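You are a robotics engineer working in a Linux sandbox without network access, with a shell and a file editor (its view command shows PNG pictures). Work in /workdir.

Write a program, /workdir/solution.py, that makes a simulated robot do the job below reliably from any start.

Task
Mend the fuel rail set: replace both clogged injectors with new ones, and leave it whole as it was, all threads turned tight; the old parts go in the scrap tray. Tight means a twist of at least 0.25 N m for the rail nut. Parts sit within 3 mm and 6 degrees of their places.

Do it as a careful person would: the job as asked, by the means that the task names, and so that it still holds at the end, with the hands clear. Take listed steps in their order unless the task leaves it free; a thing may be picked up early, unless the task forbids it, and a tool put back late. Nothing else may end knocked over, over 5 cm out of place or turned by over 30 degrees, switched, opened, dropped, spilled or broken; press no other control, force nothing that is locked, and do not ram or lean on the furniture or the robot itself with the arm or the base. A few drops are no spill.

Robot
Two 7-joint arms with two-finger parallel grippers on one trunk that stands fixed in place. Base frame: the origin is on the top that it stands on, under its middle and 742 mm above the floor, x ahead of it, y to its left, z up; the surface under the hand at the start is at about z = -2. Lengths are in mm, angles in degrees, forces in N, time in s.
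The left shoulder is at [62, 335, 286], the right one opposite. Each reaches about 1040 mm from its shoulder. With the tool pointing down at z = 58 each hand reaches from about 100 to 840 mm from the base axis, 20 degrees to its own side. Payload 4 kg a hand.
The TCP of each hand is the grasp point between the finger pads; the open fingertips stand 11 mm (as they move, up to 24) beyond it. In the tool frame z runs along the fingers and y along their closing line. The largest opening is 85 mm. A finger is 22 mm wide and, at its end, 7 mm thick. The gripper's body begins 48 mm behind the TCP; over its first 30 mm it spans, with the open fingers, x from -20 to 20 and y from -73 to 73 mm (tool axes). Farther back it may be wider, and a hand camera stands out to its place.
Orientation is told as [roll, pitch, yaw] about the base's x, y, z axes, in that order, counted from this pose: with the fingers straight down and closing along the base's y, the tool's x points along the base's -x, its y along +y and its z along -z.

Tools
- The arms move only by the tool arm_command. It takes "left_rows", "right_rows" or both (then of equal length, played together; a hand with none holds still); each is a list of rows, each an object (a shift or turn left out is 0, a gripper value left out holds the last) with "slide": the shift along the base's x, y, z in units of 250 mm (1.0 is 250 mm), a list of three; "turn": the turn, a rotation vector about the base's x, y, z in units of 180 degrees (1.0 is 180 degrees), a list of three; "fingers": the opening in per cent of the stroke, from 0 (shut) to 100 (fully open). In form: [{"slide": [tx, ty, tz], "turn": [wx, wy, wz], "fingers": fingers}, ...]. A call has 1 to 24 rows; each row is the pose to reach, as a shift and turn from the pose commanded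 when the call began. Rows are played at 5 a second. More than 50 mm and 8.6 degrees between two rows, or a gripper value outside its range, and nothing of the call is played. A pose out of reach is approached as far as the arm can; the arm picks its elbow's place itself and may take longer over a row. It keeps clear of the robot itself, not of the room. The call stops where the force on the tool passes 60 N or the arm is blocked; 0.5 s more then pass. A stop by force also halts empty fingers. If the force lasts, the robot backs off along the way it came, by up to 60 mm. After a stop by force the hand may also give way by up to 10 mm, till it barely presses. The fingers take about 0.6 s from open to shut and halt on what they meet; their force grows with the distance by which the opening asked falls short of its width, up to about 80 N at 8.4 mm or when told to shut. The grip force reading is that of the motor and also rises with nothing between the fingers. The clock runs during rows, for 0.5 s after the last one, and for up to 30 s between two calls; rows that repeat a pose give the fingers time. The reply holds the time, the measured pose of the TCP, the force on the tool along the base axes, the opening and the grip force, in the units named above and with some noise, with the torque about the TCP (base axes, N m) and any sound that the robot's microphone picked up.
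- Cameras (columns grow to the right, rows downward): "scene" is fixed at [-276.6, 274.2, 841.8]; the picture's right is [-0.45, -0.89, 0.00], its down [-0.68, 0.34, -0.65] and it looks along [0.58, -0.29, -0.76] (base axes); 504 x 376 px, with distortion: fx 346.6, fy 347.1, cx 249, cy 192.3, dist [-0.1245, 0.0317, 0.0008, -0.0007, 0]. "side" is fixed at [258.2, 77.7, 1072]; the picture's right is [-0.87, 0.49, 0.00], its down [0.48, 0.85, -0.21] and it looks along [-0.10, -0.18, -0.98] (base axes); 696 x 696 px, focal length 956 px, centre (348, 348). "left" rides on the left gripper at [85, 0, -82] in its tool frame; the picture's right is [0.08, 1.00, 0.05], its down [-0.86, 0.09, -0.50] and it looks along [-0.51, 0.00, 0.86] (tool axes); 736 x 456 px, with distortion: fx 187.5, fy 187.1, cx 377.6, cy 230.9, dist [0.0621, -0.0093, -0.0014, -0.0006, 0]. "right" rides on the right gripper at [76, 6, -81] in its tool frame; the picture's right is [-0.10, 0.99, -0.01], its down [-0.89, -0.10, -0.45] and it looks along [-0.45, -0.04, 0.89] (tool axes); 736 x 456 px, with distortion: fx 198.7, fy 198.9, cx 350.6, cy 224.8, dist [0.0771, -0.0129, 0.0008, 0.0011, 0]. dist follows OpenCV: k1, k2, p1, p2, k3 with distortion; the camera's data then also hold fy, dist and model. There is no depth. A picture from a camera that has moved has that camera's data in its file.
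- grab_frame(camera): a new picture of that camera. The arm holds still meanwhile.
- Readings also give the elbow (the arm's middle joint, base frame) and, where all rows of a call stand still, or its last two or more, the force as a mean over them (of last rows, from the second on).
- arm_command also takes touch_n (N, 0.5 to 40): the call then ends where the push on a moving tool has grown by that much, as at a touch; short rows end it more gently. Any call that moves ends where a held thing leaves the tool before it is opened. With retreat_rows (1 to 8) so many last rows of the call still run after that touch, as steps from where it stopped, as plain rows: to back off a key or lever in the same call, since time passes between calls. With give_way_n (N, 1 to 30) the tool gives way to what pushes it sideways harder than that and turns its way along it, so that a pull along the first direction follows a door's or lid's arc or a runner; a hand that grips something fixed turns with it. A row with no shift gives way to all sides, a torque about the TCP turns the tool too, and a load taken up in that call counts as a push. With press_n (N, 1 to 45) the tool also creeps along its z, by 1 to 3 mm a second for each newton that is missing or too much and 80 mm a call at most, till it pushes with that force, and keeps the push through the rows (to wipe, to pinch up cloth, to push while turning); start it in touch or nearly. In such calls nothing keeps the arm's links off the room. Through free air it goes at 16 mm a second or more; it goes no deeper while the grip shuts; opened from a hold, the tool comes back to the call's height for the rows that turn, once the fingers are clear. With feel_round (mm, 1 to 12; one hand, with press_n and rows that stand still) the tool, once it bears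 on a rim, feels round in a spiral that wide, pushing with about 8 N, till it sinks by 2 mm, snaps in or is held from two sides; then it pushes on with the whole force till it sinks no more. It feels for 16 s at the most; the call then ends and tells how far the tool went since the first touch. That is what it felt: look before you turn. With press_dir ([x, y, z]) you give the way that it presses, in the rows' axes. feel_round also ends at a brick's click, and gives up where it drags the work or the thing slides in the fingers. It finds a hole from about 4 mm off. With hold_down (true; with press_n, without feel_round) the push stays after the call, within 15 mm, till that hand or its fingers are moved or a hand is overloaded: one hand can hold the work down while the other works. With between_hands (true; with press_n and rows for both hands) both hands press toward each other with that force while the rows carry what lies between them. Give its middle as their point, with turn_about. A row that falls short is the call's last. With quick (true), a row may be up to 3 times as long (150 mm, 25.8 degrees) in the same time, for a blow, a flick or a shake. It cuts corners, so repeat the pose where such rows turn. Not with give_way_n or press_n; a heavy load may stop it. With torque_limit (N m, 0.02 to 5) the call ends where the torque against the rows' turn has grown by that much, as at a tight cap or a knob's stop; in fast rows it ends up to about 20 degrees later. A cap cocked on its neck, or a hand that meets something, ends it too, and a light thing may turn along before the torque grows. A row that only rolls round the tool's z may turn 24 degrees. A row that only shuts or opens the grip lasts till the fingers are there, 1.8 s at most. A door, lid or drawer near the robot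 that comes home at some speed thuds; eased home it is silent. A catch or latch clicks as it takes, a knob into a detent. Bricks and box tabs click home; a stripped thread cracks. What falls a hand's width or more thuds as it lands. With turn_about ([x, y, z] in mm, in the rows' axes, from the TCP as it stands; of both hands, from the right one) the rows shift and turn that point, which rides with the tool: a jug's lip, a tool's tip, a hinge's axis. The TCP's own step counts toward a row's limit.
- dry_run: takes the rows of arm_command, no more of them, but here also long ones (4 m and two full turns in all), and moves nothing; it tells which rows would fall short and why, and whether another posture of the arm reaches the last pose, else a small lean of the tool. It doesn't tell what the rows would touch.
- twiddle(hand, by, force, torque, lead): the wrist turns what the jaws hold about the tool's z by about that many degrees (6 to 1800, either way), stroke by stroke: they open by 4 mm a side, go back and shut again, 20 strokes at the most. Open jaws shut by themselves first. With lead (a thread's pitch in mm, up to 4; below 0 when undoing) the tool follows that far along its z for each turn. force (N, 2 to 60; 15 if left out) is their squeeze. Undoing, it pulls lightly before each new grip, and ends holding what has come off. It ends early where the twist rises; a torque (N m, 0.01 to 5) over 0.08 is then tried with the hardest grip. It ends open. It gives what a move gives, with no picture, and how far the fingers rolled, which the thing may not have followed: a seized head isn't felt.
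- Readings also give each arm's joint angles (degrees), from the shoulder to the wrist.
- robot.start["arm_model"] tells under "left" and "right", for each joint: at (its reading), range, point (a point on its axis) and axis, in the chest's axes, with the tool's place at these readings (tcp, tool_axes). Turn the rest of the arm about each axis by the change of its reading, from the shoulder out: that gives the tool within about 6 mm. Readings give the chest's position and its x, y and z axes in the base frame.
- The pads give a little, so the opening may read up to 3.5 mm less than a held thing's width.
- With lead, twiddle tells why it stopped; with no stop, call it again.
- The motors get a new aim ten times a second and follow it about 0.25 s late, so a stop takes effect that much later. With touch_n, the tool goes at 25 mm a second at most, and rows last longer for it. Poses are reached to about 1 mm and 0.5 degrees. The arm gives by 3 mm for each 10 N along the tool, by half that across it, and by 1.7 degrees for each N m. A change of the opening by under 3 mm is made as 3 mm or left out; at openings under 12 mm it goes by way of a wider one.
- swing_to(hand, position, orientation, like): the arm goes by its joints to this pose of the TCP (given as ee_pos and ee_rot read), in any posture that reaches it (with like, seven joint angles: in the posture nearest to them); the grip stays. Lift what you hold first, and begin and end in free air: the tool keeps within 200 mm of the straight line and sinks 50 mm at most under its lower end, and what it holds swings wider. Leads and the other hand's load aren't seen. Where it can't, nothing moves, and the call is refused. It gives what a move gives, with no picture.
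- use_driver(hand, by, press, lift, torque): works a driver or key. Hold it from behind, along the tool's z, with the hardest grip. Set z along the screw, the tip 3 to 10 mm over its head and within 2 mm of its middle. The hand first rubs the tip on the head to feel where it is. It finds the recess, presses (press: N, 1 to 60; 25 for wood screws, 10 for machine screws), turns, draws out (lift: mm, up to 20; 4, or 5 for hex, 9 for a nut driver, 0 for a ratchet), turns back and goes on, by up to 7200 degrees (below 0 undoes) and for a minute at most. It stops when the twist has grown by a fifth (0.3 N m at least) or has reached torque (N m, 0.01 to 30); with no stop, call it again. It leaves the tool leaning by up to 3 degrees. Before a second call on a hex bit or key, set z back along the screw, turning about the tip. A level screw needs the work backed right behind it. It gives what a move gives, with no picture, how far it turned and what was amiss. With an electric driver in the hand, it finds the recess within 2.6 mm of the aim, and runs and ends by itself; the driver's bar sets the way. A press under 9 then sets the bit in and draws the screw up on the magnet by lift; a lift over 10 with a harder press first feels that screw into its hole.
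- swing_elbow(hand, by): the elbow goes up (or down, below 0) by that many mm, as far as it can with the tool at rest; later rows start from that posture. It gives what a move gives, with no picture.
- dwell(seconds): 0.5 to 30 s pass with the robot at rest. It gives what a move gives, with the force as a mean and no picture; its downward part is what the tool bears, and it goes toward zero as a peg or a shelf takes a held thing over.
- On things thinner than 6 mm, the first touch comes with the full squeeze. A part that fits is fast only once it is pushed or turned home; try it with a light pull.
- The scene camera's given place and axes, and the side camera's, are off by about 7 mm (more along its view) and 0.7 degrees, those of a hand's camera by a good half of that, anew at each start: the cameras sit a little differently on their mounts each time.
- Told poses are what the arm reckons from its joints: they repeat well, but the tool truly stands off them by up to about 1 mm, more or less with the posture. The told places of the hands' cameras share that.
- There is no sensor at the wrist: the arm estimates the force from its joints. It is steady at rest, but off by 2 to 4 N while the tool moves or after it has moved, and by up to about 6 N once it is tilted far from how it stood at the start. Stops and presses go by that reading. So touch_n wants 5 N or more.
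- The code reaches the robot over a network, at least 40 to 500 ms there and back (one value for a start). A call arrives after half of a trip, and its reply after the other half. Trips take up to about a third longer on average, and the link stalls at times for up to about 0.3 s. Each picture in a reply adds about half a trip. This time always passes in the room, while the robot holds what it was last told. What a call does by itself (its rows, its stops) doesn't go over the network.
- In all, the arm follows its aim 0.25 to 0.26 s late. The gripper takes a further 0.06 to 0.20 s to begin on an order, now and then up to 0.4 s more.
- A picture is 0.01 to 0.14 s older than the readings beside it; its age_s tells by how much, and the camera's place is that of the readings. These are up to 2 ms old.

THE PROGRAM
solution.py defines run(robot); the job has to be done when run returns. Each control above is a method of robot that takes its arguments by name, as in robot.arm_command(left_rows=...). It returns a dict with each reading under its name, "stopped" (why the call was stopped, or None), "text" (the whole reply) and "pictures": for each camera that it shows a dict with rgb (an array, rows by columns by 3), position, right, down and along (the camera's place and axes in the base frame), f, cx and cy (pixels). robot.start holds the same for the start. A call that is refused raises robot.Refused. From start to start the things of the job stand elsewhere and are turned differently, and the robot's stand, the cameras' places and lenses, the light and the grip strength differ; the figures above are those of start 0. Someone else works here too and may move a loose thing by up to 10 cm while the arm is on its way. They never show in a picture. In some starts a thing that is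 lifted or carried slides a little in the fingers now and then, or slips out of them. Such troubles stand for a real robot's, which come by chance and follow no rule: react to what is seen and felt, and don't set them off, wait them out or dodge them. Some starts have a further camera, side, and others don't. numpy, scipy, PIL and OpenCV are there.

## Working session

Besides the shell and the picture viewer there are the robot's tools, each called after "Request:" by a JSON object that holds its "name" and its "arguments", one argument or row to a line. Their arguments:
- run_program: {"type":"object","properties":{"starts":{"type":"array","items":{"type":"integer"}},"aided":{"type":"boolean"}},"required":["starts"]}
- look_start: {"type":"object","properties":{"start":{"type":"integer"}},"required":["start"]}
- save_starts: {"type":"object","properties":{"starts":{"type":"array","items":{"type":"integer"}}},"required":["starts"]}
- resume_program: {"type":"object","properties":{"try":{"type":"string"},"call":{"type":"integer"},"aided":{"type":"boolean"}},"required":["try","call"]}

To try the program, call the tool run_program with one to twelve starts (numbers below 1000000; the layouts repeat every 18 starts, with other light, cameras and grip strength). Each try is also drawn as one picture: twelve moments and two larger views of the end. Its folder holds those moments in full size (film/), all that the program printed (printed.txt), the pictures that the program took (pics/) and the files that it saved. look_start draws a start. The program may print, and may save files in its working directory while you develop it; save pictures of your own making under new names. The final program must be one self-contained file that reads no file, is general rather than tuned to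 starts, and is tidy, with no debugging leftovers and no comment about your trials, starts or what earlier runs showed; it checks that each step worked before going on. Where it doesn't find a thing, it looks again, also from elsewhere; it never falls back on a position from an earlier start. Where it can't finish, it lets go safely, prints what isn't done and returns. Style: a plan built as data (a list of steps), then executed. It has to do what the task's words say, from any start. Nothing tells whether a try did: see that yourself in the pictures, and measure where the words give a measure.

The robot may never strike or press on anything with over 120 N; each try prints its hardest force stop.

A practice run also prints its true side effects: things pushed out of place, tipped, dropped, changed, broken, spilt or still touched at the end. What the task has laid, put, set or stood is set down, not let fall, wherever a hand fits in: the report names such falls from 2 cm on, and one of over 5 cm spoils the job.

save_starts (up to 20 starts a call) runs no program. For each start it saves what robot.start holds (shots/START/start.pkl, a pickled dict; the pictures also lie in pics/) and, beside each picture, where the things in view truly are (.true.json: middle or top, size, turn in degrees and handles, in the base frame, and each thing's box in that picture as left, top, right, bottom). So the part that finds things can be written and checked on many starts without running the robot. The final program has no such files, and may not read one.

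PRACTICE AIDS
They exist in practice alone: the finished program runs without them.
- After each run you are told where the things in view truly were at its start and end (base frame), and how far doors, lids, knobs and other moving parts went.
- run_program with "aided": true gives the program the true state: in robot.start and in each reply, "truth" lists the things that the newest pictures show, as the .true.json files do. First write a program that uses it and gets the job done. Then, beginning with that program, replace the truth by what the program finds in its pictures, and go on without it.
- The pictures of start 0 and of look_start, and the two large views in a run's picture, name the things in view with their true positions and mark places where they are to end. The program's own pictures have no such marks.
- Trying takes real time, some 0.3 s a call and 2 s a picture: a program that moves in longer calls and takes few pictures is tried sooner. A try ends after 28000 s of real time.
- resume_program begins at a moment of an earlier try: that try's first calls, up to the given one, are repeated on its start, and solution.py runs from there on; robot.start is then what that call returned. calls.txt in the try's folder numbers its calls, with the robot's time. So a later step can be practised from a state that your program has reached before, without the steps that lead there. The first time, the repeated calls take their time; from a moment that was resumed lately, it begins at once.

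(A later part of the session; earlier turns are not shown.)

```bash
cd /workdir/dev; wc -l src/*; cat src/a_geometry.py src/e_hands.py
```

```text
   168 src/a_geometry.py
    68 src/b_robot_model.py
   278 src/c_views.py
    46 src/d_parts.py
   337 src/e_hands.py
   300 src/f_things.py
   220 src/g_bench.py
   312 src/h_worker.py
   330 src/i_steps.py
  2059 total
"""Mends the fuel rail set: nuts and rail off, clogged injectors out, new ones in, rail and nuts back on.

Lengths are in mm and angles in degrees. Part sizes are nominal; the set's own scale is measured.
"""
import contextlib
import copy
import functools
import itertools
from dataclasses import dataclass

import cv2
import numpy as np
from scipy.ndimage import map_coordinates
from scipy.optimize import least_squares
from scipy.spatial import ConvexHull
from scipy.spatial.transform import Rotation

# ---------------------------------------------------------------- geometry

X, Y, Z = np.eye(3)
ORIGIN = np.zeros(3)
DOWN = np.diag([-1.0, 1.0, -1.0])


class Trouble(Exception):
    """A step has not worked."""


class NoRoom(Trouble):
    """No arm can get to a place; nothing has been touched."""


def norm(v):
    return np.linalg.norm(v, axis=-1)


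def unit(v):
    return np.asarray(v, float) / np.maximum(norm(v), 1e-12)[..., None]


def turn(vector):
    """The rotation by a rotation vector in degrees."""
    return cv2.Rodrigues(np.radians(np.asarray(vector, float)))[0]


def turn_vector(axes):
    return Rotation.from_matrix(axes).as_rotvec(degrees=True)


def heading(v):
    return np.degrees(np.arctan2(v[1], v[0]))


def angle_between(a, b):
    return np.degrees(np.arccos(np.clip(unit(a) @ unit(b), -1, 1)))


def wrap(angle):
    return (angle + 180) % 360 - 180


def axes_from(z, x):
    """Axes with this z, and with x as near to the given one as can be."""
    z = unit(z)
    x = unit(x - z * (x @ z))
    return np.column_stack([x, np.cross(z, x), z])


def tilted(axes, tilt):
    """The axes turned the shortest way until their z is at this angle to the vertical."""
    return turn(unit(np.cross(axes[:, 2], Z)) * (angle_between(axes[:, 2], Z) - tilt)) @ axes


@dataclass(frozen=True, eq=False)
class Pose:
    """A place and three axes (columns). Calling it maps points out of its frame."""
    at: np.ndarray
    axes: np.ndarray

    def __call__(self, points):
        return np.asarray(points, float) @ self.axes.T + self.at

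    def __matmul__(self, other):
        return Pose(self(other.at), self.axes @ other.axes)

    def place(self, parts, scale=1.0):
        return [self(part * scale) for part in parts]

    def local(self, points):
        return (np.asarray(points, float) - self.at) @ self.axes

    def inverse(self):
        return Pose(self.local(ORIGIN), self.axes.T)

    def moved(self, shift):
        return Pose(self.at + shift, self.axes)

    def turned(self, vector):
        return Pose(self.at, turn(vector) @ self.axes)

    def backed(self, distance):
        """Drawn back along its own z."""
        return self.moved(-distance * self.axes[:, 2])

    def way_to(self, other):
        """The shift and the rotation vector that lead to another pose."""
        return other.at - self.at, turn_vector(other.axes @ self.axes.T)

    def nudged(self, change):
        """Shifted by change[:3] and turned by change[3:6], both in its own axes."""
        return Pose(self(change[:3]), self.axes @ turn(change[3:6]))


def upright(at, yaw=0.0):
    return Pose(np.asarray(at, float), turn(Z * yaw))


def from_above(at, facing):
    """The pose of a tool that points down, with its camera toward this heading."""
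    return Pose(np.asarray(at, float), axes_from(-Z, turn(Z * facing) @ X))


def box(xs, ys, zs):
    return np.array(list(itertools.product(xs, ys, zs)), float)


def lathe(*rings, sides=24):
    """The vertices of rings (z, radius) round the z axis."""
    a = np.arange(sides) * 2 * np.pi / sides
    return np.vstack([np.column_stack([r * np.cos(a), r * np.sin(a), np.full(sides, z)]) for z, r in rings])


def rod(start, end, radius):
    along = np.subtract(end, start, dtype=float)
    pose = Pose(np.asarray(start, float), axes_from(along, np.eye(3)[abs(along).argmin()]))
    return pose(lathe((0, radius), (norm(along), radius), sides=12))


def wireframe(parts, spacing):
    """Points along the edges and face diagonals of convex parts."""
    points = []
    for part in parts:
        edges = {edge for face in ConvexHull(part).simplices for edge in itertools.combinations(sorted(face), 2)}
        points += [part] + [np.linspace(part[a], part[b], int(norm(part[a] - part[b]) / spacing) + 2)[1:-1]
                            for a, b in edges]
    return np.vstack(points)


class Solid:
    """Convex parts, given by their vertices, to which distances can be measured."""

    def __init__(self, parts):
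        self.parts = list(parts)
        self.faces = [np.unique(ConvexHull(part).equations.round(5), axis=0) for part in self.parts]
        self.lows, self.highs = (np.array([bound(part, axis=0) for part in self.parts]) for bound in (np.min, np.max))

    def clearance(self, points, enough=60.0):
        """The least distance of the points, negative inside; off edges and corners it errs on the short side."""
        points = np.ascontiguousarray(points.T)
        apart = np.maximum(self.lows - points.max(1), points.min(1) - self.highs).max(1)
        for k in np.argsort(apart):
            if apart[k] >= enough:
                break
            outside = np.maximum(self.lows[k, :, None] - points, points - self.highs[k, :, None]).max(0)
            near = outside < enough
            beyond = (self.faces[k][:, :3] @ points[:, near] + self.faces[k][:, 3:]).max(0)
            enough = np.maximum(beyond, outside[near]).min(initial=enough)
        return float(enough)
# ---------------------------------------------------------------- the hands

FREE_ROOM = 25.0
TOUCH = 10.0
GIVE = 0.3


def true_camera_shift(view):
    """How far a hand camera truly is off its told place, found from where it sees the open fingers.

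    The view is given in the tool frame, and so is the shift.
    """
    h, t = OPEN / 2, fingertip(OPEN)
    edges = [(np.multiply(a, (1, side, 1)), np.multiply(b, (1, side, 1)), side) for side in (-1, 1)
             for a, b in (((-11, h, t - 30), (-11, h, t - 4)), ((-6.5, h, t), (7.5, h, t)))]
    points = np.vstack([np.linspace(a, b, 10) for a, b, _ in edges])
    along = np.repeat([unit(b - a) * side for a, b, side in edges], 10, axis=0)
    normals = unit(view.project(points + along) - view.project(points))[:, ::-1] * (1, -1)
    across = np.arange(-14, 14.1, 0.7)
    shifts = box(across, across, np.arange(-14, 14.1, 2)) @ axes_from(view.camera.at, Y).T
    pixels, light = view.project(points - shifts[:, None]), np.log(view.tint("light") + 20)
    contrast = np.clip(sample(light, pixels + normals) - sample(light, pixels - normals), -0.6, 0.6).mean(1)
    shift = shifts[contrast.argmax()]
    for _ in range(3):
        seen = find_edges(view, "dark", view.project(points - shift), normals, 2)[0]
        shift = least_squares(lambda d: ((view.project(points - d) - seen) * normals).sum(1), shift,
                              loss="soft_l1", f_scale=0.3).x
    return shift


class Hand:
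    """One arm with its gripper and camera. `readings` is shared by both hands."""

    def __init__(self, robot, name, readings):
        self.robot, self.name, self.readings = robot, name, readings
        self.side = 1 if name == "left" else -1
        self.shoulder = SHOULDER * (1, self.side, 1)
        self.rest = from_above((370, 540 * self.side, 380), 60 * self.side)
        self.aim = self.pose
        self.mount = self.pose.inverse() @ camera_of(robot.start["pictures"][name])
        self.correction = upright(true_camera_shift(View(robot.start["pictures"][name], self.mount)) @ self.mount.axes)
        self.held, self.grasp, self.held_gap, self.snapped = None, None, 0.0, False
        self.grip = self.first_grip = self.grip_bias = None
        self.random = np.random.default_rng(0)

    def read(self, what):
        return np.array(self.readings[f"{self.name}_{what}"], float)

    @property
    def pose(self):
        return Pose(self.read("ee_pos"), Rotation.from_euler("xyz", self.read("ee_rot"), degrees=True).as_matrix() @ DOWN)

    @property
    def gap(self):
        return float(self.read("finger_gap"))

    @property
    def push(self):
        """The force with which the tool pushes down; below 0 it pulls."""
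        return self.read("contact_force")[2]

    @property
    def load(self):
        """The parts of what is held, in the tool frame."""
        return self.held.parts(self.grip) if self.held else []

    def reach_to(self, point):
        return norm((point - self.shoulder)[:2])

    def heard(self, sound):
        return any(line.startswith("heard") and sound in line for line in self.readings["text"].splitlines())

    def arm_parts(self, tool=None):
        """The arm's links as they stand, or as they would with the tool at a pose."""
        elbow = elbow_for(self.side, tool) if tool else self.read("elbow")
        return [rod(self.shoulder, elbow, 62), rod(elbow, (tool or self.pose).backed(HAND_LENGTH).at, 55)]

    def parts(self, tool=None):
        return self.arm_parts(tool) + (tool or self.pose).place(gripper_parts(self.gap) + WRIST_PARTS + self.load)

    def gauge(self, obstacles, gap=None):
        """A function that tells how much room the arm and its load would have with the tool at a pose."""
        points = hand_points(round(gap or self.gap))
        points = np.vstack([points, wireframe(self.load, 15)]) if self.held else points

        def room(tool):
            forearm = np.linspace(elbow_for(self.side, tool), tool.backed(HAND_LENGTH).at, 8)
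            return obstacles.clearance(tool(points), obstacles.clearance(forearm, 105) - 50)

        return room

    def view(self, picture):
        view = View(picture, camera_of(picture) @ self.correction)
        view.tool = camera_of(picture) @ self.mount.inverse()
        return view.without(view.tool.place(gripper_parts(self.gap)))

    def look(self):
        return self.view(self.robot.grab_frame(camera=self.name)["pictures"][self.name])

    def take(self, thing, grasp):
        """Notes that the fingers have shut on a thing, which brings it to their middle."""
        self.held, self.grasp, self.held_gap = thing, grasp, self.gap
        self.grip = (grasp.tool.inverse() @ thing.pose).moved(grasp.tool.local(self.pose.at) * (-1, 0, -1))
        if grasp.hold == "top":
            self.know_grip(self.grip, self.look())

    def see_grip(self, view):
        return self.held.fit_in_hand([view.seen_from(self.pose)], self.first_grip)

    def know_grip(self, grip, view):
        """Takes a measure of the grip, and notes by how much the hand's own view is off it."""
        self.grip = self.first_grip = grip
        self.grip_bias = self.see_grip(view).inverse() @ grip

    def check_grip(self):
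        """Looks whether a thing that is held by its top has slid in the fingers."""
        if self.grasp.hold == "top":
            self.grip = self.see_grip(self.look()) @ self.grip_bias

    def tool_for_load(self, pose):
        """The tool pose that brings the held thing to a pose."""
        return pose @ self.grip.inverse()

    def leave(self):
        """Notes that the held thing stays where it is now."""
        thing, self.held = self.held, None
        thing.pose = self.pose @ self.grip
        return thing

    def rows(self, poses):
        """The rows for poses, with turns that run on smoothly past half a revolution."""
        rows, last = [], ORIGIN
        for shift, vector in map(self.aim.way_to, poses):
            last = min(vector, vector - 360 * unit(vector), key=lambda v: norm(v - last))
            rows.append({"slide": (shift / 250).tolist(), "turn": (last / 180).tolist()})
        return rows

    def note(self, reply, aim=None):
        """Takes in the reply to a call that moved this arm."""
        self.readings.update(reply)
        self.aim = self.pose if aim is None or reply["stopped"] else aim
        self.snapped = self.heard("snap") or self.snapped and not self.heard("pop")
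        if self.held and (self.gap < self.held_gap / 2 or "left the tool" in reply["text"]):
            thing = self.leave()
            thing.lost = True
            raise Trouble(f"the {thing.name} slipped out of the {self.name} hand")

    def command(self, rows, **options):
        """Plays rows and tells whether they were stopped."""
        aim = self.aim.moved(np.multiply(rows[-1].get("slide", ORIGIN), 250))
        aim = aim.turned(np.multiply(rows[-1].get("turn", ORIGIN), 180))
        self.note(self.robot.arm_command(**{f"{self.name}_rows": rows}, **options), aim)
        if "out of reach" in self.readings["text"]:
            self.aim = self.pose
            raise Trouble(f"the {self.name} arm cannot reach its place")
        return bool(self.readings["stopped"])

    def set_gap(self, gap):
        self.command([{"fingers": float(np.clip(gap / 85 * 100, 0, 100))}])

    def is_at(self, pose, slack):
        shift, vector = self.pose.way_to(pose)
        return norm(shift) < slack and norm(vector) < slack * 0.6

    def follow(self, poses):
        """Goes through poses in free air and comes to rest at the last."""
        poses = [*poses, poses[-1]]
        for first in range(0, len(poses), 24):
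            if self.command(self.rows(poses[first:first + 24])):
                raise Trouble(f"the {self.name} arm was stopped on its way")
        if not self.is_at(poses[-1], 2.0):
            self.command([{}, {}])
        if not self.is_at(poses[-1], 8.0):
            raise Trouble(f"the {self.name} arm did not get to its place")

    def line(self, goal, step, start=None):
        start = start or self.aim
        shift, vector = start.way_to(goal)
        count = int(max(norm(shift) / step, norm(vector) / 8)) + 1
        return [start.moved(shift * k / count).turned(vector * k / count) for k in range(1, count + 1)]

    def move(self, goal, step=30):
        self.follow(self.line(goal, step))

    def settle(self, goal):
        """Goes to a pose and corrects what the readings show to be left over."""
        for slack in (0.4, 0.8, 1.0):
            if self.is_at(goal, slack):
                break
            self.aim = self.pose
            self.move(goal)

    def shift(self, vector, step=30, **options):
        """Shifts the aim, in touch with things or not, and tells whether that was stopped."""
        return self.command(self.rows(self.line(self.aim.moved(vector), step)), **options)

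    def feel(self, vector, force=TOUCH):
        """Shifts slowly and tells whether that ended at a touch. A touch counts once it is felt twice."""
        end, way, first_touch = self.aim.at + vector, unit(vector), None
        while self.shift(vector, max(2.0, norm(vector) / 23), touch_n=force):
            vector = way * ((end - self.aim.at) @ way)
            if vector @ way < GIVE * force + 1 or first_touch is not None and norm(self.aim.at - first_touch) < 1:
                return True
            first_touch = self.aim.at
        return False

    def press(self, force):
        """Pushes down until a snap is heard or the force is reached, and eases off."""
        for _ in range(12):
            if self.snapped or self.push >= force or self.shift(-2 * Z):
                break
        self.shift(max(self.push, 0) * GIVE * Z)

    def is_held_down(self):
        """Tells by a light pull whether what the fingers grip is fast."""
        height = self.pose.at[2]
        self.shift(4 * Z)
        rise = self.pose.at[2] - height
        self.shift(-4 * Z)
        return rise < 2.5

    def roll(self, angle, rise=0.0, step=11, **options):
        """Turns the upright tool about the vertical, and tells whether that was stopped."""
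        count = int(abs(angle) / step) + 1
        axis = -self.aim.axes[:, 2]
        return self.command([{"turn": (axis * angle * k / count / 180).tolist(), "slide": [0, 0, rise * k / count / 250]}
                             for k in range(1, count + 1)], **options)

    def can_bend_to(self, pose):
        joints = joints_for(self.side, pose)
        return all(JOINTS_POSSIBLE[k, 0] <= joints[k] <= JOINTS_POSSIBLE[k, 1] for k in (3, 5))

    def raised(self, pose, height):
        """The pose lifted toward a height, as far as the joints allow."""
        while pose.at[2] < height and self.can_bend_to(pose.moved(20 * Z)):
            pose = pose.moved(20 * Z)
        return pose

    def drawn_clear(self, pose, room):
        """The pose drawn back until it has room round it, as far as the joints allow."""
        best, most = pose, room(pose)
        for backed in map(pose.backed, range(15, 160, 15)):
            if most >= FREE_ROOM or not self.can_bend_to(backed):
                break
            best, most = max((best, most), (backed, room(backed)), key=lambda pair: pair[1])
        return best

    def arc(self, first, last):
        """The tool poses by which the joints go straight from one posture to another."""
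        fine = [tool_for(self.side, joints) for joints in np.linspace(first, last, int(abs(last - first).max() / 3) + 2)]
        steps = [max(norm(shift) / 40, norm(vector) / 7) for shift, vector in map(Pose.way_to, fine, fine[1:])]
        shares = np.interp(np.linspace(0, sum(steps), int(sum(steps) + 1.99)), np.cumsum([0] + steps), np.linspace(0, 1, len(fine)))
        return [tool_for(self.side, first + (last - first) * share) for share in shares[1:]]

    def search(self, first, last, is_free):
        """A free route between postures, from trees of short moves grown at both ends; None if they do not meet."""
        def nearest(tree, joints):
            return min(tree, key=lambda path: norm((path[-1] - joints) * JOINT_LEVERS))

        trees = [[first]], [[last]]
        for count in range(1200):
            target = self.random.uniform(*JOINTS_POSSIBLE.T)
            path = nearest(trees[count % 2], target)
            path = path + [path[-1] + (target - path[-1]) * min(1, self.random.uniform(4, 25) / norm((target - path[-1]) * JOINT_LEVERS))]
            if is_free(self.arc(*path[-2:])):
                trees[count % 2].append(path)
                rest = nearest(trees[1 - count % 2], path[-1])
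                if is_free(self.arc(path[-1], rest[-1])):
                    path, route = (rest + path[::-1] if count % 2 else path + rest[::-1]), []
                    while len(path) > 1:
                        far = next(k for k in range(len(path) - 1, 0, -1) if k == 1 or is_free(self.arc(path[0], path[k])))
                        route, path = route + self.arc(path[0], path[far]), path[far:]
                    return route
        return None

    def routes(self, start, goal, room):
        """Free routes between two poses: first those that rise, cross and sink, the lowest first; then searched ones."""
        def is_free(route):
            return all(-120 < pose.at[0] < 720 and abs(pose.at[1]) < 660 and room(pose) >= needed
                       for pose in route[1::2] + route[::2])

        needed = min(FREE_ROOM, room(start), room(goal)) - 3
        for height in (0, 120, 180, 240, 320, 420):
            up, down = self.raised(start, height), self.raised(goal, height)
            crossing = self.arc(joints_for(self.side, up), joints_for(self.side, down))
            route = self.line(up, 40, start) + crossing + self.line(goal, 30, down)
            if is_free(route):
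                yield route
        for needed in (needed, needed, min(needed, 12)):
            route = self.search(joints_for(self.side, start), joints_for(self.side, goal), is_free)
            if route:
                yield route

    def can_follow(self, poses):
        some = poses[::-(len(poses) // 24 + 1)][::-1]
        try:
            return "every row is in reach" in self.robot.dry_run(**{f"{self.name}_rows": self.rows(some)})["text"]
        except self.robot.Refused:
            return False

    def raise_elbow(self):
        """Brings the elbow back up, where routes expect it, if it has wandered off."""
        for _ in range(3):
            if norm(self.read("elbow") - elbow_for(self.side, self.pose)) > 130:
                self.note(self.robot.swing_elbow(hand=self.name, by=400))

    def is_wound_up(self):
        joints = self.read("joint angles")
        return abs(joints[0]) > 160 or abs(joints - joints_for(self.side, self.pose)).max() > 120

    def unwind(self):
        """From rest, goes by the joints to the posture that routes expect there."""
        angles = Rotation.from_matrix(self.rest.axes @ DOWN).as_euler("xyz", degrees=True)
        self.note(self.robot.swing_to(hand=self.name, position=self.rest.at.tolist(), orientation=angles.tolist(),
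                                      like=joints_for(self.side, self.rest).tolist()))

    def travel(self, goal, obstacles, gap=None):
        """Goes to a pose, clear of the obstacles, and arrives with this opening."""
        if self.gauge(obstacles, gap)(goal) < -3:
            raise NoRoom(f"there is no room for the {self.name} hand at its place")
        way_out = self.drawn_clear(self.aim, self.gauge(obstacles))
        if way_out is not self.aim:
            self.move(way_out)
        if gap and gap < self.gap - 2:
            self.set_gap(gap)
        self.raise_elbow()
        room, self.aim = self.gauge(obstacles), self.pose
        way_in = self.drawn_clear(goal, room)
        for route in self.routes(way_out, way_in, room):
            route += self.line(goal, 25, way_in)
            if self.can_follow(route):
                self.follow(route)
                self.raise_elbow()
                if gap and gap > self.gap + 2:
                    self.set_gap(gap)
                return
        raise NoRoom(f"the {self.name} arm finds no way to its place")
```

```bash
cd /workdir/dev; cat src/h_worker.py
```

```text
# ---------------------------------------------------------------- looking, taking and putting down

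SURVEY = [((280, 130, 380), 75), ((260, 130, 380), -165), ((280, 480, 380), 90)]
WIDER_SURVEY = [((200, 60, 300), 170), ((420, 330, 400), 0), ((150, 560, 300), -10), ((330, 0, 420), 0)]
UNSEEN_SPACE = [box((130, 900), (-450, 450), (-10, 160)), box((380, 900), (-450, 450), (-10, 310))]
CLOSE_LOOKS, FAR_LOOKS = (75, 120, 170, 230), (210, 270, 330)
MEETING_PLACES = [(280, 0, 290), (330, 0, 380), (230, 0, 330), (400, 0, 450),
                  (150, 0, 330), (170, 0, 270), (160, 70, 310), (160, -70, 310)]
PLAY = 12.0
DETOUR = 5.0
GIVING_HAND = Solid(gripper_parts(20 + PLAY) + WRIST_PARTS)


def cheapest(options, room_of, least, ample=15.0):
    """The choice with the lowest cost among pairs (cost, choice), where a lack of room adds to the cost."""
    lowest, best = np.inf, None
    for cost, choice in sorted(options, key=lambda option: option[0]):
        if cost >= lowest:
            break
        room = room_of(choice)
        cost += 4 * max(0.0, (ample - room) / (ample - least)) ** 2
        if room >= least and cost < lowest:
            lowest, best = cost, choice
    if best is None:
        raise NoRoom("there is no pose with room enough")
    return best


def taking_facings(thing, taker, grip):
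    """The costs of the facings with which a hand can take a thing out of the other one's grip, and bring it home."""
    return {facing: cost + strain(taker.side, thing.top_grasp(facing, thing.home).tool) for facing, cost in thing.facings.items()
            if GIVING_HAND.clearance(thing.top_grasp(facing, grip).tool(hand_points(OPEN / 2)), 12) >= 12}


class Worker:
    """Both hands at the bench."""

    def __init__(self, robot):
        readings = dict(robot.start)
        self.hands = [Hand(robot, name, readings) for name in ("left", "right")]
        self.first_views = [self.past_robot(hand, hand.view(robot.start["pictures"][hand.name])) for hand in self.hands]
        self.bench, self.tried = None, []
        self.troubles = Trouble, robot.Refused, ValueError

    def other(self, hand):
        return self.hands[hand is self.hands[0]]

    def holder_of(self, thing):
        return next((hand for hand in self.hands if hand.held is thing), None)

    def surroundings(self, *leave_out):
        held = [hand.held for hand in self.hands]
        return STAND_PARTS + (self.bench.parts([*held, *leave_out]) if self.bench else UNSEEN_SPACE)

    def travel(self, hand, goal, gap=None):
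        table = box((-300, 1200), (-1200, 1200), (-99, self.bench.table if self.bench else 0))
        obstacles = Solid(self.surroundings() + self.other(hand).parts() + [table])
        hand.travel(goal, obstacles, gap)
        if hand.is_wound_up():
            hand.travel(hand.rest, obstacles)
            hand.unwind()
            hand.travel(goal, obstacles)

    def send_to_rest(self, hand):
        if not hand.is_at(hand.rest, 10):
            self.travel(hand, hand.rest)

    def go(self, hand, goal, gap=None):
        """Brings a hand to a pose, with the other one out of the way."""
        self.send_to_rest(self.other(hand))
        self.travel(hand, goal, gap)

    def choose(self, options, leave_out=(), least=2.0, ample=15.0):
        """The best of options (cost, hand, tool poses, opening, ...) without its cost. Those tried before count as worse."""
        solids = {hand: Solid(self.surroundings(*leave_out) + self.other(hand).parts(self.other(hand).rest))
                  for hand in self.hands}
        gauge = functools.cache(lambda hand, gap: hand.gauge(solids[hand], gap))

        def cost_of(cost, hand, poses):
            tried = sum(user is hand and norm(pose.at - poses[0].at) < 10 and abs(pose.axes - poses[0].axes).max() < 0.2
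                        for user, pose in self.tried)
            return cost + max(strain(hand.side, pose) for pose in poses) + tried

        def room_of(choice):
            hand, poses, gap = choice[:3]
            points = hand_points(round(gap))
            over_table = min((pose(points)[:, 2] + 20 * (points[:, 2] > -20)).min() for pose in poses) - self.bench.table - 10
            return min(*map(gauge(hand, gap), poses), np.inf if over_table > 0 else -np.inf)

        choice = cheapest([(cost_of(*option[:3]), option[1:]) for option in options], room_of, least, ample)
        self.tried.append((choice[0], choice[1][0]))
        return choice

    def past_robot(self, hand, view):
        return view.without(STAND_PARTS + hand.arm_parts() + hand.pose.place(hand.load) + self.other(hand).parts())

    def look(self, hand, thing=None):
        """A view without the robot and, if a thing is looked for, without what could be taken for it."""
        view = self.past_robot(hand, hand.look())
        if thing is None:
            return view
        others = [other for other in self.bench.things if other.name == thing.name and other is not thing]
        return view.without(part for other in others for part in other.parts())

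    def survey(self, spots):
        views = []
        for hand, (place, facing) in itertools.product(self.hands, spots):
            self.go(hand, from_above(np.multiply(place, (1, hand.side, 1)), facing * hand.side), OPEN)
            views.append(self.look(hand))
        return views

    def look_at(self, place, distances, hands, thing=None, count=2):
        """Views of a place from different sides."""
        views, blockers = [], Solid(self.surroundings(thing))
        poses = [(distance / 100 + norm(tilt) / 25, from_above(place, facing).turned(tilt).backed(distance))
                 for facing in range(0, 360, 30) for distance in distances
                 for tilt in [ORIGIN] + [25 * turn(Z * way) @ X for way in range(0, 360, 90)]]
        for _ in range(count):
            options = []
            for hand, (cost, pose) in itertools.product(hands, poses):
                eye = pose(hand.mount.at)
                if all(angle_between(eye - place, view.camera.at - place) > 28 for view in views):
                    cost += 3 * (blockers.clearance(np.linspace(place + 12 * Z, eye, 30)) < 2)
                    cost += hand.reach_to(place) / 600 + norm(hand.aim.way_to(pose)[1]) / 500
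                    options.append((cost, hand, [pose], hand.gap if hand.held else OPEN))
            hand, (pose,), gap = self.choose(options, least=10, ample=45)
            self.go(hand, pose, gap)
            views.append(self.look(hand, thing))
            hands = [hand]
        return views

    def locate(self, thing):
        """Finds a thing anew, round its last known place or else all over the table, and returns views that show it."""
        table = self.bench.table
        below = np.array([*thing.middle()[:2], table + 12])
        spots = sorted(box((160, 440), (-450, -150, 150, 450), below[2:]), key=lambda spot: norm(spot - below))
        for place, distances in [(thing.middle(), CLOSE_LOOKS)] * (not thing.lost) + [(spot, FAR_LOOKS) for spot in (below, *spots)]:
            with contextlib.suppress(NoRoom):
                for _ in range(3):
                    views = self.look_at(place, distances, self.hands, thing)
                    pose, match = thing.find(views, place, distances[0] + 50, table)
                    if match < FAINT_MATCH:
                        break
                    if match > GOOD_MATCH and distances == CLOSE_LOOKS and norm(thing.middle(pose) - place) < 35:
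                        thing.seen_at(pose)
                        return views
                    place, distances = thing.middle(pose), CLOSE_LOOKS
        raise Trouble(f"the {thing.name} is nowhere to be seen")

    def close_on(self, hand, thing, grasp):
        """Goes the last way to a grasp and shuts the fingers."""
        hand.settle(grasp.tool.backed(20))
        if hand.feel(grasp.tool.at - hand.aim.at):
            if norm(hand.pose.at - grasp.tool.at) > 4:
                raise Trouble(f"the fingers met something on their way to the {thing.name}")
            hand.settle(hand.pose.backed(1.5))
        hand.set_gap(0)
        if not -3.5 < hand.gap - grasp.width < 8:
            raise Trouble(f"the fingers did not shut on the {thing.name}")

    def lift(self, hand, thing, grasp, distance=30):
        """Draws a gripped thing straight up."""
        hand.take(thing, grasp)
        if thing.mounted:
            thing.mounted, thing.taker, thing.home = False, hand, thing.home or hand.pose @ hand.grip
        goal = hand.aim.moved(distance * Z)
        hand.shift(distance * Z, 2)
        if not hand.is_at(goal, 5):
            hand.shift((hand.pose.at - hand.aim.at) * Z)
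            thing.mounted = norm(hand.leave().pose.at - thing.home.at) < 10
            raise Trouble(f"the {thing.name} does not come up")

    def pick_up(self, thing, cost_of=lambda hand, hold, grip: 0.0):
        """Takes a loose thing by the best grasp, with cost_of added, and returns the hand."""
        views = self.locate(thing)

        def choose(keep=None):
            options = []
            for hand, grasp in itertools.product(self.hands, thing.grasps(self.bench.table)):
                poses = [grasp.tool.backed(distance) for distance in (0, 20, 40)]
                cost = grasp.cost + cost_of(hand, grasp.hold, grasp.tool.inverse() @ thing.pose)
                options.append((cost - (hand is keep and hand.is_at(poses[-1], 10)), hand, poses, grasp.width + PLAY, grasp))
            return self.choose(options, [thing], least=-1, ample=8)

        hand, poses, gap, grasp = choose()
        self.go(hand, poses[-1], gap)
        views.append(self.look(hand, thing))
        pose, match = thing.fit(views, thing.pose)
        if min(match, thing.fit(views[-1:], pose)[1]) < FAINT_MATCH:
            raise Trouble(f"the {thing.name} is no longer where it was")
        thing.seen_at(pose)
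        self.tried.pop()
        hand, poses, gap, grasp = choose(hand)
        if not hand.is_at(poses[-1], 10) or abs(hand.gap - gap) > 3:
            self.go(hand, poses[-1], gap)
        self.close_on(hand, thing, grasp)
        self.lift(hand, thing, grasp)
        return hand

    def fetch(self, thing):
        """Gets a thing into a hand that holds it by its top and can bring it home, and returns that hand."""
        def cost_of(hand, hold, grip):
            if hold == "top":
                costs = [strain(hand.side, home @ grip.inverse()) + (thing.taker is self.other(hand)) for home in thing.homes()]
            else:
                costs = taking_facings(thing, self.other(hand), grip).values() if hold == "side" else []
            return min([DETOUR, *costs])

        for _ in range(6):
            hand = self.holder_of(thing) or self.pick_up(thing, cost_of)
            if cost_of(hand, hand.grasp.hold, hand.grip) >= DETOUR:
                self.park(hand, [thing.taker] if thing.taker else self.hands)
            elif hand.grasp.hold == "side":
                return self.hand_over(hand, self.other(hand))
            else:
                return hand
        raise Trouble(f"no hand can bring the {thing.name} to its place")

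    def let_go(self, hand):
        """Opens the fingers and draws back."""
        if hand.held:
            hand.leave()
        hand.set_gap(min(hand.gap + PLAY, OPEN))
        hand.move(hand.aim.backed(35), 12)

    def park(self, hand, reachers):
        """Sets the held thing down where these hands can reach it, best after a short way over bare table."""
        thing, options = hand.held, []
        tool = Pose(ORIGIN, tilted(hand.aim.axes, 180) if hand.grasp.laying is None else hand.grasp.laying)
        tool = tool.moved(-thing.middle(tool @ hand.grip) * (1, 1, 0) - tool(np.vstack(hand.load))[:, 2].min() * Z)
        footprint, room_at = wireframe([tool(np.vstack(hand.load))], 30), self.bench.free_room([thing])
        for place in box(range(120, 640, 25), range(-575, 576, 25), (self.bench.table,)):
            if room_at(place[None]) > 35 and all(250 < user.reach_to(place) < 660 for user in reachers):
                way = norm(place - hand.aim.at) * (1 + 2 * np.mean(room_at(np.linspace(hand.aim.at, place)) < 5))
                for yaw in range(0, 360, 15 if thing is self.bench.rail else 45):
                    room = room_at(upright(place, yaw)(footprint)).min()
                    if room > 15:
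                        cost = way / 400 + abs(wrap(yaw)) / 400 + max(0, 3 - room / 20) ** 2
                        options.append((cost, hand, [upright(place, yaw) @ tool], hand.gap + PLAY))
        tool = self.choose(options, least=10, ample=40)[1][0]
        self.go(hand, tool.moved(22 * Z))
        hand.check_grip()
        if not hand.feel(-34 * Z) or hand.pose.at[2] > tool.at[2] + 15:
            raise Trouble(f"the {thing.name} did not come down on the table")
        self.let_go(hand)

    def lower_home(self, hand, above, slack, offsets, force=TOUCH):
        """Brings the held thing home and lowers it to within slack of its height; where it lands higher, tries beside."""
        thing, options = hand.held, []
        for home in thing.homes():
            tool = hand.tool_for_load(home).moved((above + 10) * Z)
            options.append((abs(joints_for(hand.side, tool)[6]) / 200, hand, [tool], hand.gap + PLAY, home))
        _, (hover,), _, home = self.choose(options, least=-3, ample=3)
        self.go(hand, hover)
        for dx, dy, yaw in offsets:
            hand.check_grip()
            tool = hand.tool_for_load(home)
            hand.settle(tool.nudged((dx, dy, 0, 0, 0, yaw)).moved(above * Z))
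            hand.feel(-(above + 8) * Z, force)
            if hand.pose.at[2] < tool.at[2] + slack:
                return
            hand.shift((tool.at[2] + above - hand.pose.at[2]) * Z)
        raise Trouble(f"the {thing.name} does not go into its place")

    def meeting_poses(self, giver, taker):
        """Where one hand holds out its thing, where the other takes it by its top, and with which facing."""
        thing, options, room_at = giver.held, [], self.bench.free_room([giver.held])
        facings = taking_facings(thing, taker, giver.grip)
        facings = {facing: cost for facing, cost in facings.items() if cost < min(facings.values()) + 1}
        for place, toward, rise, roll in itertools.product(np.array(MEETING_PLACES, float), (70, 90, 110, 130),
                                                           (15, 35, 55, 75), range(0, 360, 20)):
            axis = turn(Z * toward * taker.side) @ turn(Y * -rise) @ X
            pose = Pose(place, axes_from(axis, Z) @ turn(Z * roll))
            giving = giver.tool_for_load(pose)
            cost = strain(giver.side, giving) + (room_at(place[None])[0] < 30)
            if cost < 3:
                for facing, extra in facings.items():
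                    taking = thing.top_grasp(facing, pose).tool
                    options.append((cost + extra + strain(taker.side, taking), (giving, taking, facing)))
        room = {hand: hand.gauge(Solid(self.surroundings()), OPEN / 2) for hand in self.hands}
        return cheapest(options, lambda choice: min(room[giver](choice[0]), room[taker](choice[1])), 25, 50)

    def hand_over(self, giver, taker):
        """Passes a thing that is held by its side to a hand that takes it by its top."""
        thing = giver.held
        giving, taking, facing = self.meeting_poses(giver, taker)
        self.go(giver, giving)
        self.travel(taker, taking.backed(30), thing.top_width + 2 * PLAY)
        views, expected = [self.look_between(hand) for hand in (taker, giver)], giver.pose @ giver.grip
        thing.pose, match = max((thing.fit(views, expected.moved(-sunk * Z)) for sunk in (0, 5)), key=lambda fit: fit[1])
        if match < GOOD_MATCH - 0.1:
            self.park(giver, self.hands)
            raise Trouble(f"the {thing.name} did not lie in the hand as expected")
        giver.grip, grasp = giver.pose.inverse() @ thing.pose, thing.top_grasp(facing)
        self.close_on(taker, thing, grasp)
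        taker.take(thing, grasp)
        self.let_go(giver)
        views = [self.look_between(hand) for hand in (taker, giver)]
        taker.know_grip(thing.fit_in_hand([view.seen_from(taker.pose) for view in views], taker.grip), views[0])
        return taker

    def look_between(self, hand):
        other = self.other(hand)
        return hand.look().without(other.pose.place(gripper_parts(other.gap)))

    def draw_back(self):
        """Takes the hands away from whatever they were at; an empty one lets go first."""
        for hand in sorted(self.hands, key=lambda hand: bool(hand.held)):
            if not hand.is_at(hand.rest, 10):
                if not hand.held:
                    hand.set_gap(min(hand.gap + PLAY / 2, OPEN))
                hand.shift(30 * (Z if hand.held else -hand.aim.axes[:, 2]), 6)
```

```bash
cd /workdir/dev; cat src/i_steps.py
```

```text
# ---------------------------------------------------------------- the steps

PITCH, STROKE, TIGHT = 1.25, 260, 0.45
PUSH_LIMIT = 50.0
FAR_TRAY = 14.0


def ring_offsets(*radii):
    return [(0, 0, 0)] + [turn(Z * way) @ (radius, 0, 0) for radius in radii for way in (0, 180, 60, 240, 120, 300)]


def find_everything(worker):
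    views = worker.first_views + worker.survey(SURVEY)
    try:
        worker.bench = Bench(views)
    except Trouble:
        worker.bench = Bench(views + worker.survey(WIDER_SURVEY))


def choose_stroke(worker, nut):
    """The hand that can best turn a nut on its stud, the heading in the middle of its stroke, and the stroke's span."""
    options = []
    for hand, (span, middle) in itertools.product(worker.hands, ((STROKE, 0), (170, -45), (170, 0), (170, 45))):
        middle += heading(nut.pose.at - hand.shoulder)
        poses = [nut.top_grasp(middle + span * share, upright(nut.pose.at)).tool for share in np.linspace(-0.5, 0.5, 14)]
        cost = (STROKE - span) / 40 + hand.reach_to(nut.pose.at) / 300
        options.append((cost, hand, poses, nut.top_width + PLAY, middle, span))
    hand, _, _, middle, span = worker.choose(options, [nut, worker.bench.rail], ample=6)
    return hand, middle, span


def look_at_nut(worker, hand, nut, middle, stroke):
    """Finds a nut on its stud from three sides, ends above it where the stroke begins, and returns the views."""
    worker.go(hand, from_above(nut.pose.at + 55 * Z, middle), OPEN)
    views = [worker.look(hand)]
    for angle in (stroke / 2, -stroke):
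        hand.roll(angle)
        hand.move(hand.aim)
        views.append(worker.look(hand))
    pose, match = nut.find(views, nut.middle(), 0, worker.bench.table)
    if match < GOOD_MATCH - 0.1 or pose.axes[2, 2] < 0.7:
        worker.locate(nut)
        nut.mounted = nut.home is None or norm(nut.pose.at - nut.home.at) < 15
        raise Trouble("the nut is not seen on its stud")
    nut.pose = pose
    return views


def grip_nut(worker, hand, nut):
    grasp = nut.top_grasp(heading(hand.aim.axes[:, 0]))
    hand.set_gap(grasp.width + PLAY)
    worker.close_on(hand, nut, grasp)


def regrip_nut(hand, angle):
    """Lets go of a nut, rolls the hand and grips it again."""
    width = hand.gap
    hand.set_gap(width + PLAY)
    hand.roll(angle)
    hand.set_gap(0)
    if abs(hand.gap - width) > 3.5:
        raise Trouble("the nut is no longer between the fingers")


def unscrew(worker, number):
    bench, nut = worker.bench, worker.bench.nuts[number]
    hand, middle, span = choose_stroke(worker, nut)
    views, covers = look_at_nut(worker, hand, nut, middle, span), [part for each in bench.nuts for part in each.parts()]
    x = align(views, lambda x: rail_outlines(bench.rail.pose.nudged((0, x[0], x[1], 0, 0, x[2])), bench.scale, covers)[:1],
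              (2, 3, 0.5))[0]
    bench.studs[number] = np.array([*nut.pose.at[:2], bench.spot(0, NUT_HEIGHT).at[2] + x[1]])
    grip_nut(worker, hand, nut)
    grip = nut.top_grasp(0, upright(ORIGIN)).tool.inverse()
    for _ in range(0, 12 * 360, span):
        before = hand.pose @ grip
        if hand.roll(span, span / 360 * PITCH):
            raise Trouble("the nut does not turn")
        nut.pose = hand.pose @ grip
        if nut.pose.at[2] > bench.studs[number][2] + 4 and not hand.is_held_down():
            break
        regrip_nut(hand, -span)
    else:
        raise Trouble("the nut does not come off")
    hand.feel(-8 * Z)
    nut.pose = hand.pose @ grip
    nut.home = nut.pose.moved((before.at - nut.pose.at) * (0.5, 0.5, 0))
    worker.lift(hand, nut, Grasp(hand.pose, hand.gap), 25)


def put_aside(worker, thing):
    worker.park(worker.fetch(thing), [thing.taker])


def take_off_nut(worker, number):
    nut = worker.bench.nuts[number]
    if nut.mounted:
        unscrew(worker, number)
    put_aside(worker, nut)


def reach_for(worker, thing, cost_of):
    """Brings a hand above a thing on the set, ready to pull it off; an arm pulls best close in. Returns the hand and the grasp."""
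    options = [(cost_of(hand) + max(0, hand.reach_to(thing.pose.at) - 430) / 12, hand, [grasp.tool], grasp.width + PLAY, grasp)
               for hand in worker.hands for grasp in thing.grasps(worker.bench.table)]
    hand, _, gap, grasp = worker.choose(options, [thing])
    worker.go(hand, grasp.tool.backed(45), gap)
    return hand, grasp


def take_off_rail(worker):
    bench, rail = worker.bench, worker.bench.rail
    if rail.mounted:
        bench.fit_to_studs()
        hand, grasp = reach_for(worker, rail, lambda hand: hand.reach_to(bench.tray.at) / 1000)
        worker.close_on(hand, rail, grasp)
        worker.lift(hand, rail, grasp)
    put_aside(worker, rail)


def tray_places(bench, injector, grip, offsets):
    """Pairs of a cost and a tool pose that lays an injector in the tray; the flatter, the better."""
    places = []
    for tilt, way, roll in itertools.product((62, 52, 40, 25, 0), range(0, 360, 30), range(0, 360, 45)):
        ahead, across = turn(Z * way) @ bench.tray.axes[:, 0], turn(Z * way) @ bench.tray.axes[:, 1]
        tool = from_above(ORIGIN, heading(ahead) + roll).turned(across * -tilt)
        middle, lowest = injector.middle(tool @ grip), np.vstack(injector.parts(tool @ grip))[:, 2].min()
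        cost = (middle[2] - lowest) / 6 + tilt / 100 + 0.5 * abs(tool.axes[2, 1])
        tool = tool.moved(bench.tray.at - middle * (1, 1, 0) + (5 - lowest) * Z)
        places += [(cost + (aside == 0), tool.moved(aside * across)) for aside in offsets]
    return places


def tray_cost(bench, hand, injector, grip):
    return min([FAR_TRAY] + [cost + strain(hand.side, tool) for cost, tool in tray_places(bench, injector, grip, (0,))])


def pull_injector(worker, injector):
    grip = injector.top_grasp(0, upright(ORIGIN)).tool.inverse()
    costs = {hand: tray_cost(worker.bench, hand, injector, grip) + FAR_TRAY * (hand is injector.taker) for hand in worker.hands}
    hand, grasp = reach_for(worker, injector, costs.get)
    if Injector(injector.pose, injector.scale).overlap([hand.look()]) > 0.3:
        raise Trouble("the injector that was taken for clogged looks good")
    worker.close_on(hand, injector, grasp)
    worker.lift(hand, injector, grasp)


def look_at_tray(worker, hand):
    """Finds the tray anew, and returns the view that shows it."""
    bench = worker.bench
    for distances in ((150, 190), FAR_LOOKS[1:]):
        views = worker.look_at(bench.tray.at, distances, [hand], count=1)
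        found = find_tray(views, bench.table)
        if found and abs(found[1] - bench.tray_size).max() < 10:
            bench.tray = found[0]
            return views
    raise Trouble("the scrap tray is not in view")


def scrap_injector(worker, number):
    bench = worker.bench
    injector = bench.seated[bench.clogged_seats[number]]
    if injector.mounted:
        pull_injector(worker, injector)
    if injector.lost:
        worker.locate(injector)
        if bench.is_in_tray(injector):
            return
    hand = worker.holder_of(injector) or worker.pick_up(injector, lambda hand, *_: hand.reach_to(bench.tray.at) / 200)
    if tray_cost(bench, hand, injector, hand.grip) >= FAR_TRAY:
        worker.park(hand, worker.hands)
        hand = worker.pick_up(injector, lambda other, *_: FAR_TRAY * (other is hand))
    look_at_tray(worker, hand)
    tool = worker.choose([(cost, hand, [tool, tool.moved(40 * Z), tool.backed(35)], hand.gap + PLAY)
                          for cost, tool in tray_places(bench, injector, hand.grip, (-24, 24, 0))], least=4, ample=12)[1][0]
    worker.go(hand, tool.moved(60 * Z))
    hand.move(tool.moved(20 * Z))
    if hand.feel(-22 * Z) and not hand.is_at(tool, 12):
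        raise Trouble("the injector did not come down in the tray")
    worker.let_go(hand)
    others = [part for other in bench.seated if other is not injector for part in other.parts()]
    pose, match = injector.find([view.without(others) for view in look_at_tray(worker, hand)], injector.middle(), 50, bench.table)
    if match > FAINT_MATCH:
        injector.pose = pose
    if not bench.is_in_tray(injector):
        injector.lost = True
        raise Trouble("the injector does not lie in the tray")


def snap_in(worker, hand):
    """Presses the held injector home in its seat and lets go of it."""
    hand.snapped = False
    worker.lower_home(hand, 19, 6, ring_offsets(2.2, 4.2), 15)
    hand.press(PUSH_LIMIT)
    if not hand.snapped:
        raise Trouble("the injector does not snap into its seat")
    injector = hand.leave()
    injector.pose, injector.mounted = injector.home, True
    worker.let_go(hand)


def look_at_seat(worker, injector):
    """Finds a seated injector's pose from straight above, where its connector stands out."""
    middle, options = injector.middle(), []
    for hand, facing, height in itertools.product(worker.hands, range(0, 360, 20), (120, 150, 190)):
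        tool = from_above(ORIGIN, facing)
        tool = tool.moved(middle + height * Z - tool(hand.mount.at))
        shift, vector = hand.aim.way_to(tool)
        options.append((height / 60 + norm(shift) / 300 + norm(vector) / 300, hand, [tool], OPEN))
    hand, (tool,), _ = worker.choose(options, least=10, ample=25)
    worker.go(hand, tool, OPEN)
    views = [hand.look()]
    pose = max((injector.home.turned(Z * yaw) for yaw in range(0, 360, 10)), key=lambda pose: injector.overlap(views, pose))
    x = align(views, lambda x: injector.outlines(pose.nudged((x[0], x[1], 0, 0, 0, x[2])))[:1], (3, 3, 15))[0]
    if injector.overlap(views, pose.nudged((x[0], x[1], 0, 0, 0, x[2]))) < 0.5:
        raise Trouble("the new injector is not seen in its seat")
    injector.pose = pose.turned(Z * x[2])


def fit_new_injector(worker, number):
    """Puts a new injector in, and again as long as its connector does not point like the others."""
    bench = worker.bench
    injector = bench.spares[number]
    injector.home = bench.seated[bench.clogged_seats[number]].home
    for slack in (2.5, 3.0, 4.0, 5.0):
        if not injector.mounted:
            snap_in(worker, worker.fetch(injector))
        look_at_seat(worker, injector)
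        if abs(injector.pose.way_to(injector.home)[1][2]) < slack:
            return
        hand, grasp = reach_for(worker, injector, lambda hand: norm(hand.aim.at - injector.pose.at) / 300)
        worker.close_on(hand, injector, grasp)
        worker.lift(hand, injector, grasp, 18)
    raise Trouble("the injector's connector does not point the right way")


def put_back_rail(worker):
    rail = worker.bench.rail
    if not rail.mounted:
        hand = worker.fetch(rail)
        worker.lower_home(hand, 22, 6, ring_offsets(1.6) + [(0, 0, 0.6), (0, 0, -0.6)] + ring_offsets(3.2), 15)
        hand.snapped = False
        hand.press(20)
        if not hand.is_at(hand.tool_for_load(rail.home), 4.5):
            raise Trouble("the rail is not down on its posts")
        rail.mounted = True
        worker.let_go(hand)


def start_nut(worker, nut):
    """Sets a nut on its stud and turns it until the thread holds it."""
    hand = worker.fetch(nut)
    worker.lower_home(hand, 10, 2, ring_offsets(1.6, 3.0))
    nut.mounted = True
    hand.leave()
    hand.roll(-120, -PITCH / 3, torque_limit=0.35)
    worker.let_go(hand)


def screw_on_nut(worker, number):
    nut = worker.bench.nuts[number]
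    if not nut.mounted:
        start_nut(worker, nut)
    hand, middle, span = choose_stroke(worker, nut)
    look_at_nut(worker, hand, nut, middle, -span)
    grip_nut(worker, hand, nut)
    grip = hand.pose.inverse() @ nut.pose
    for _ in range(0, 9 * 360, span):
        if hand.roll(-span, -span / 360 * PITCH, torque_limit=0.35):
            break
        regrip_nut(hand, span)
    else:
        nut.mounted = False
        raise Trouble("the nut does not take its thread")
    nut.pose = hand.pose @ grip
    hand.set_gap(hand.gap + PLAY)
    hand.roll(wrap(middle - heading(hand.aim.axes[:, 0])))
    hand.note(hand.robot.twiddle(hand=hand.name, by=200, force=40, torque=TIGHT, lead=PITCH))
    if "torque asked" not in str(hand.readings["stopped"]):
        raise Trouble("the nut does not get tight")
    worker.let_go(hand)
    look_at_nut(worker, hand, nut, middle, span)
    if nut.pose.at[2] > nut.home.at[2] - 3:
        raise Trouble("the nut is not down on the rail")


def clear_hands(worker):
    """Sets down whatever is still held and brings both hands to rest."""
    for hand in sorted(worker.hands, key=lambda hand: bool(hand.held)):
        if hand.held:
            worker.park(hand, [hand])
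        worker.send_to_rest(hand)


PLAN = [("find the set, the tray and the new injectors", find_everything),
        ("take off the first rail nut", take_off_nut, 0),
        ("take off the second rail nut", take_off_nut, 1),
        ("take off the rail", take_off_rail),
        ("scrap the first clogged injector", scrap_injector, 0),
        ("scrap the second clogged injector", scrap_injector, 1),
        ("fit the first new injector", fit_new_injector, 0),
        ("fit the second new injector", fit_new_injector, 1),
        ("put the rail back", put_back_rail),
        ("screw the first rail nut on tight", screw_on_nut, 0),
        ("screw the second rail nut on tight", screw_on_nut, 1),
        ("bring the hands clear", clear_hands)]
ATTEMPTS = 5


def carry_out(worker, title, step, *arguments):
    """Tries a step until it has worked, and tells whether it has. Each step takes up from the state that it finds."""
    worker.tried.clear()
    for _ in range(ATTEMPTS):
        try:
            step(worker, *arguments)
            return True
        except worker.troubles as trouble:
            print(f"Trouble in the step '{title}': {trouble}.")
            with contextlib.suppress(*worker.troubles):
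                worker.draw_back()
    return False


def run(robot):
    worker = Worker(robot)
    for number, step in enumerate(PLAN):
        if not carry_out(worker, *step):
            carry_out(worker, *PLAN[-1])
            print("Not done: " + "; ".join(title for title, *_ in PLAN[number:-1] or [step]) + ".")
            return
    print("The fuel rail set is mended.")
```

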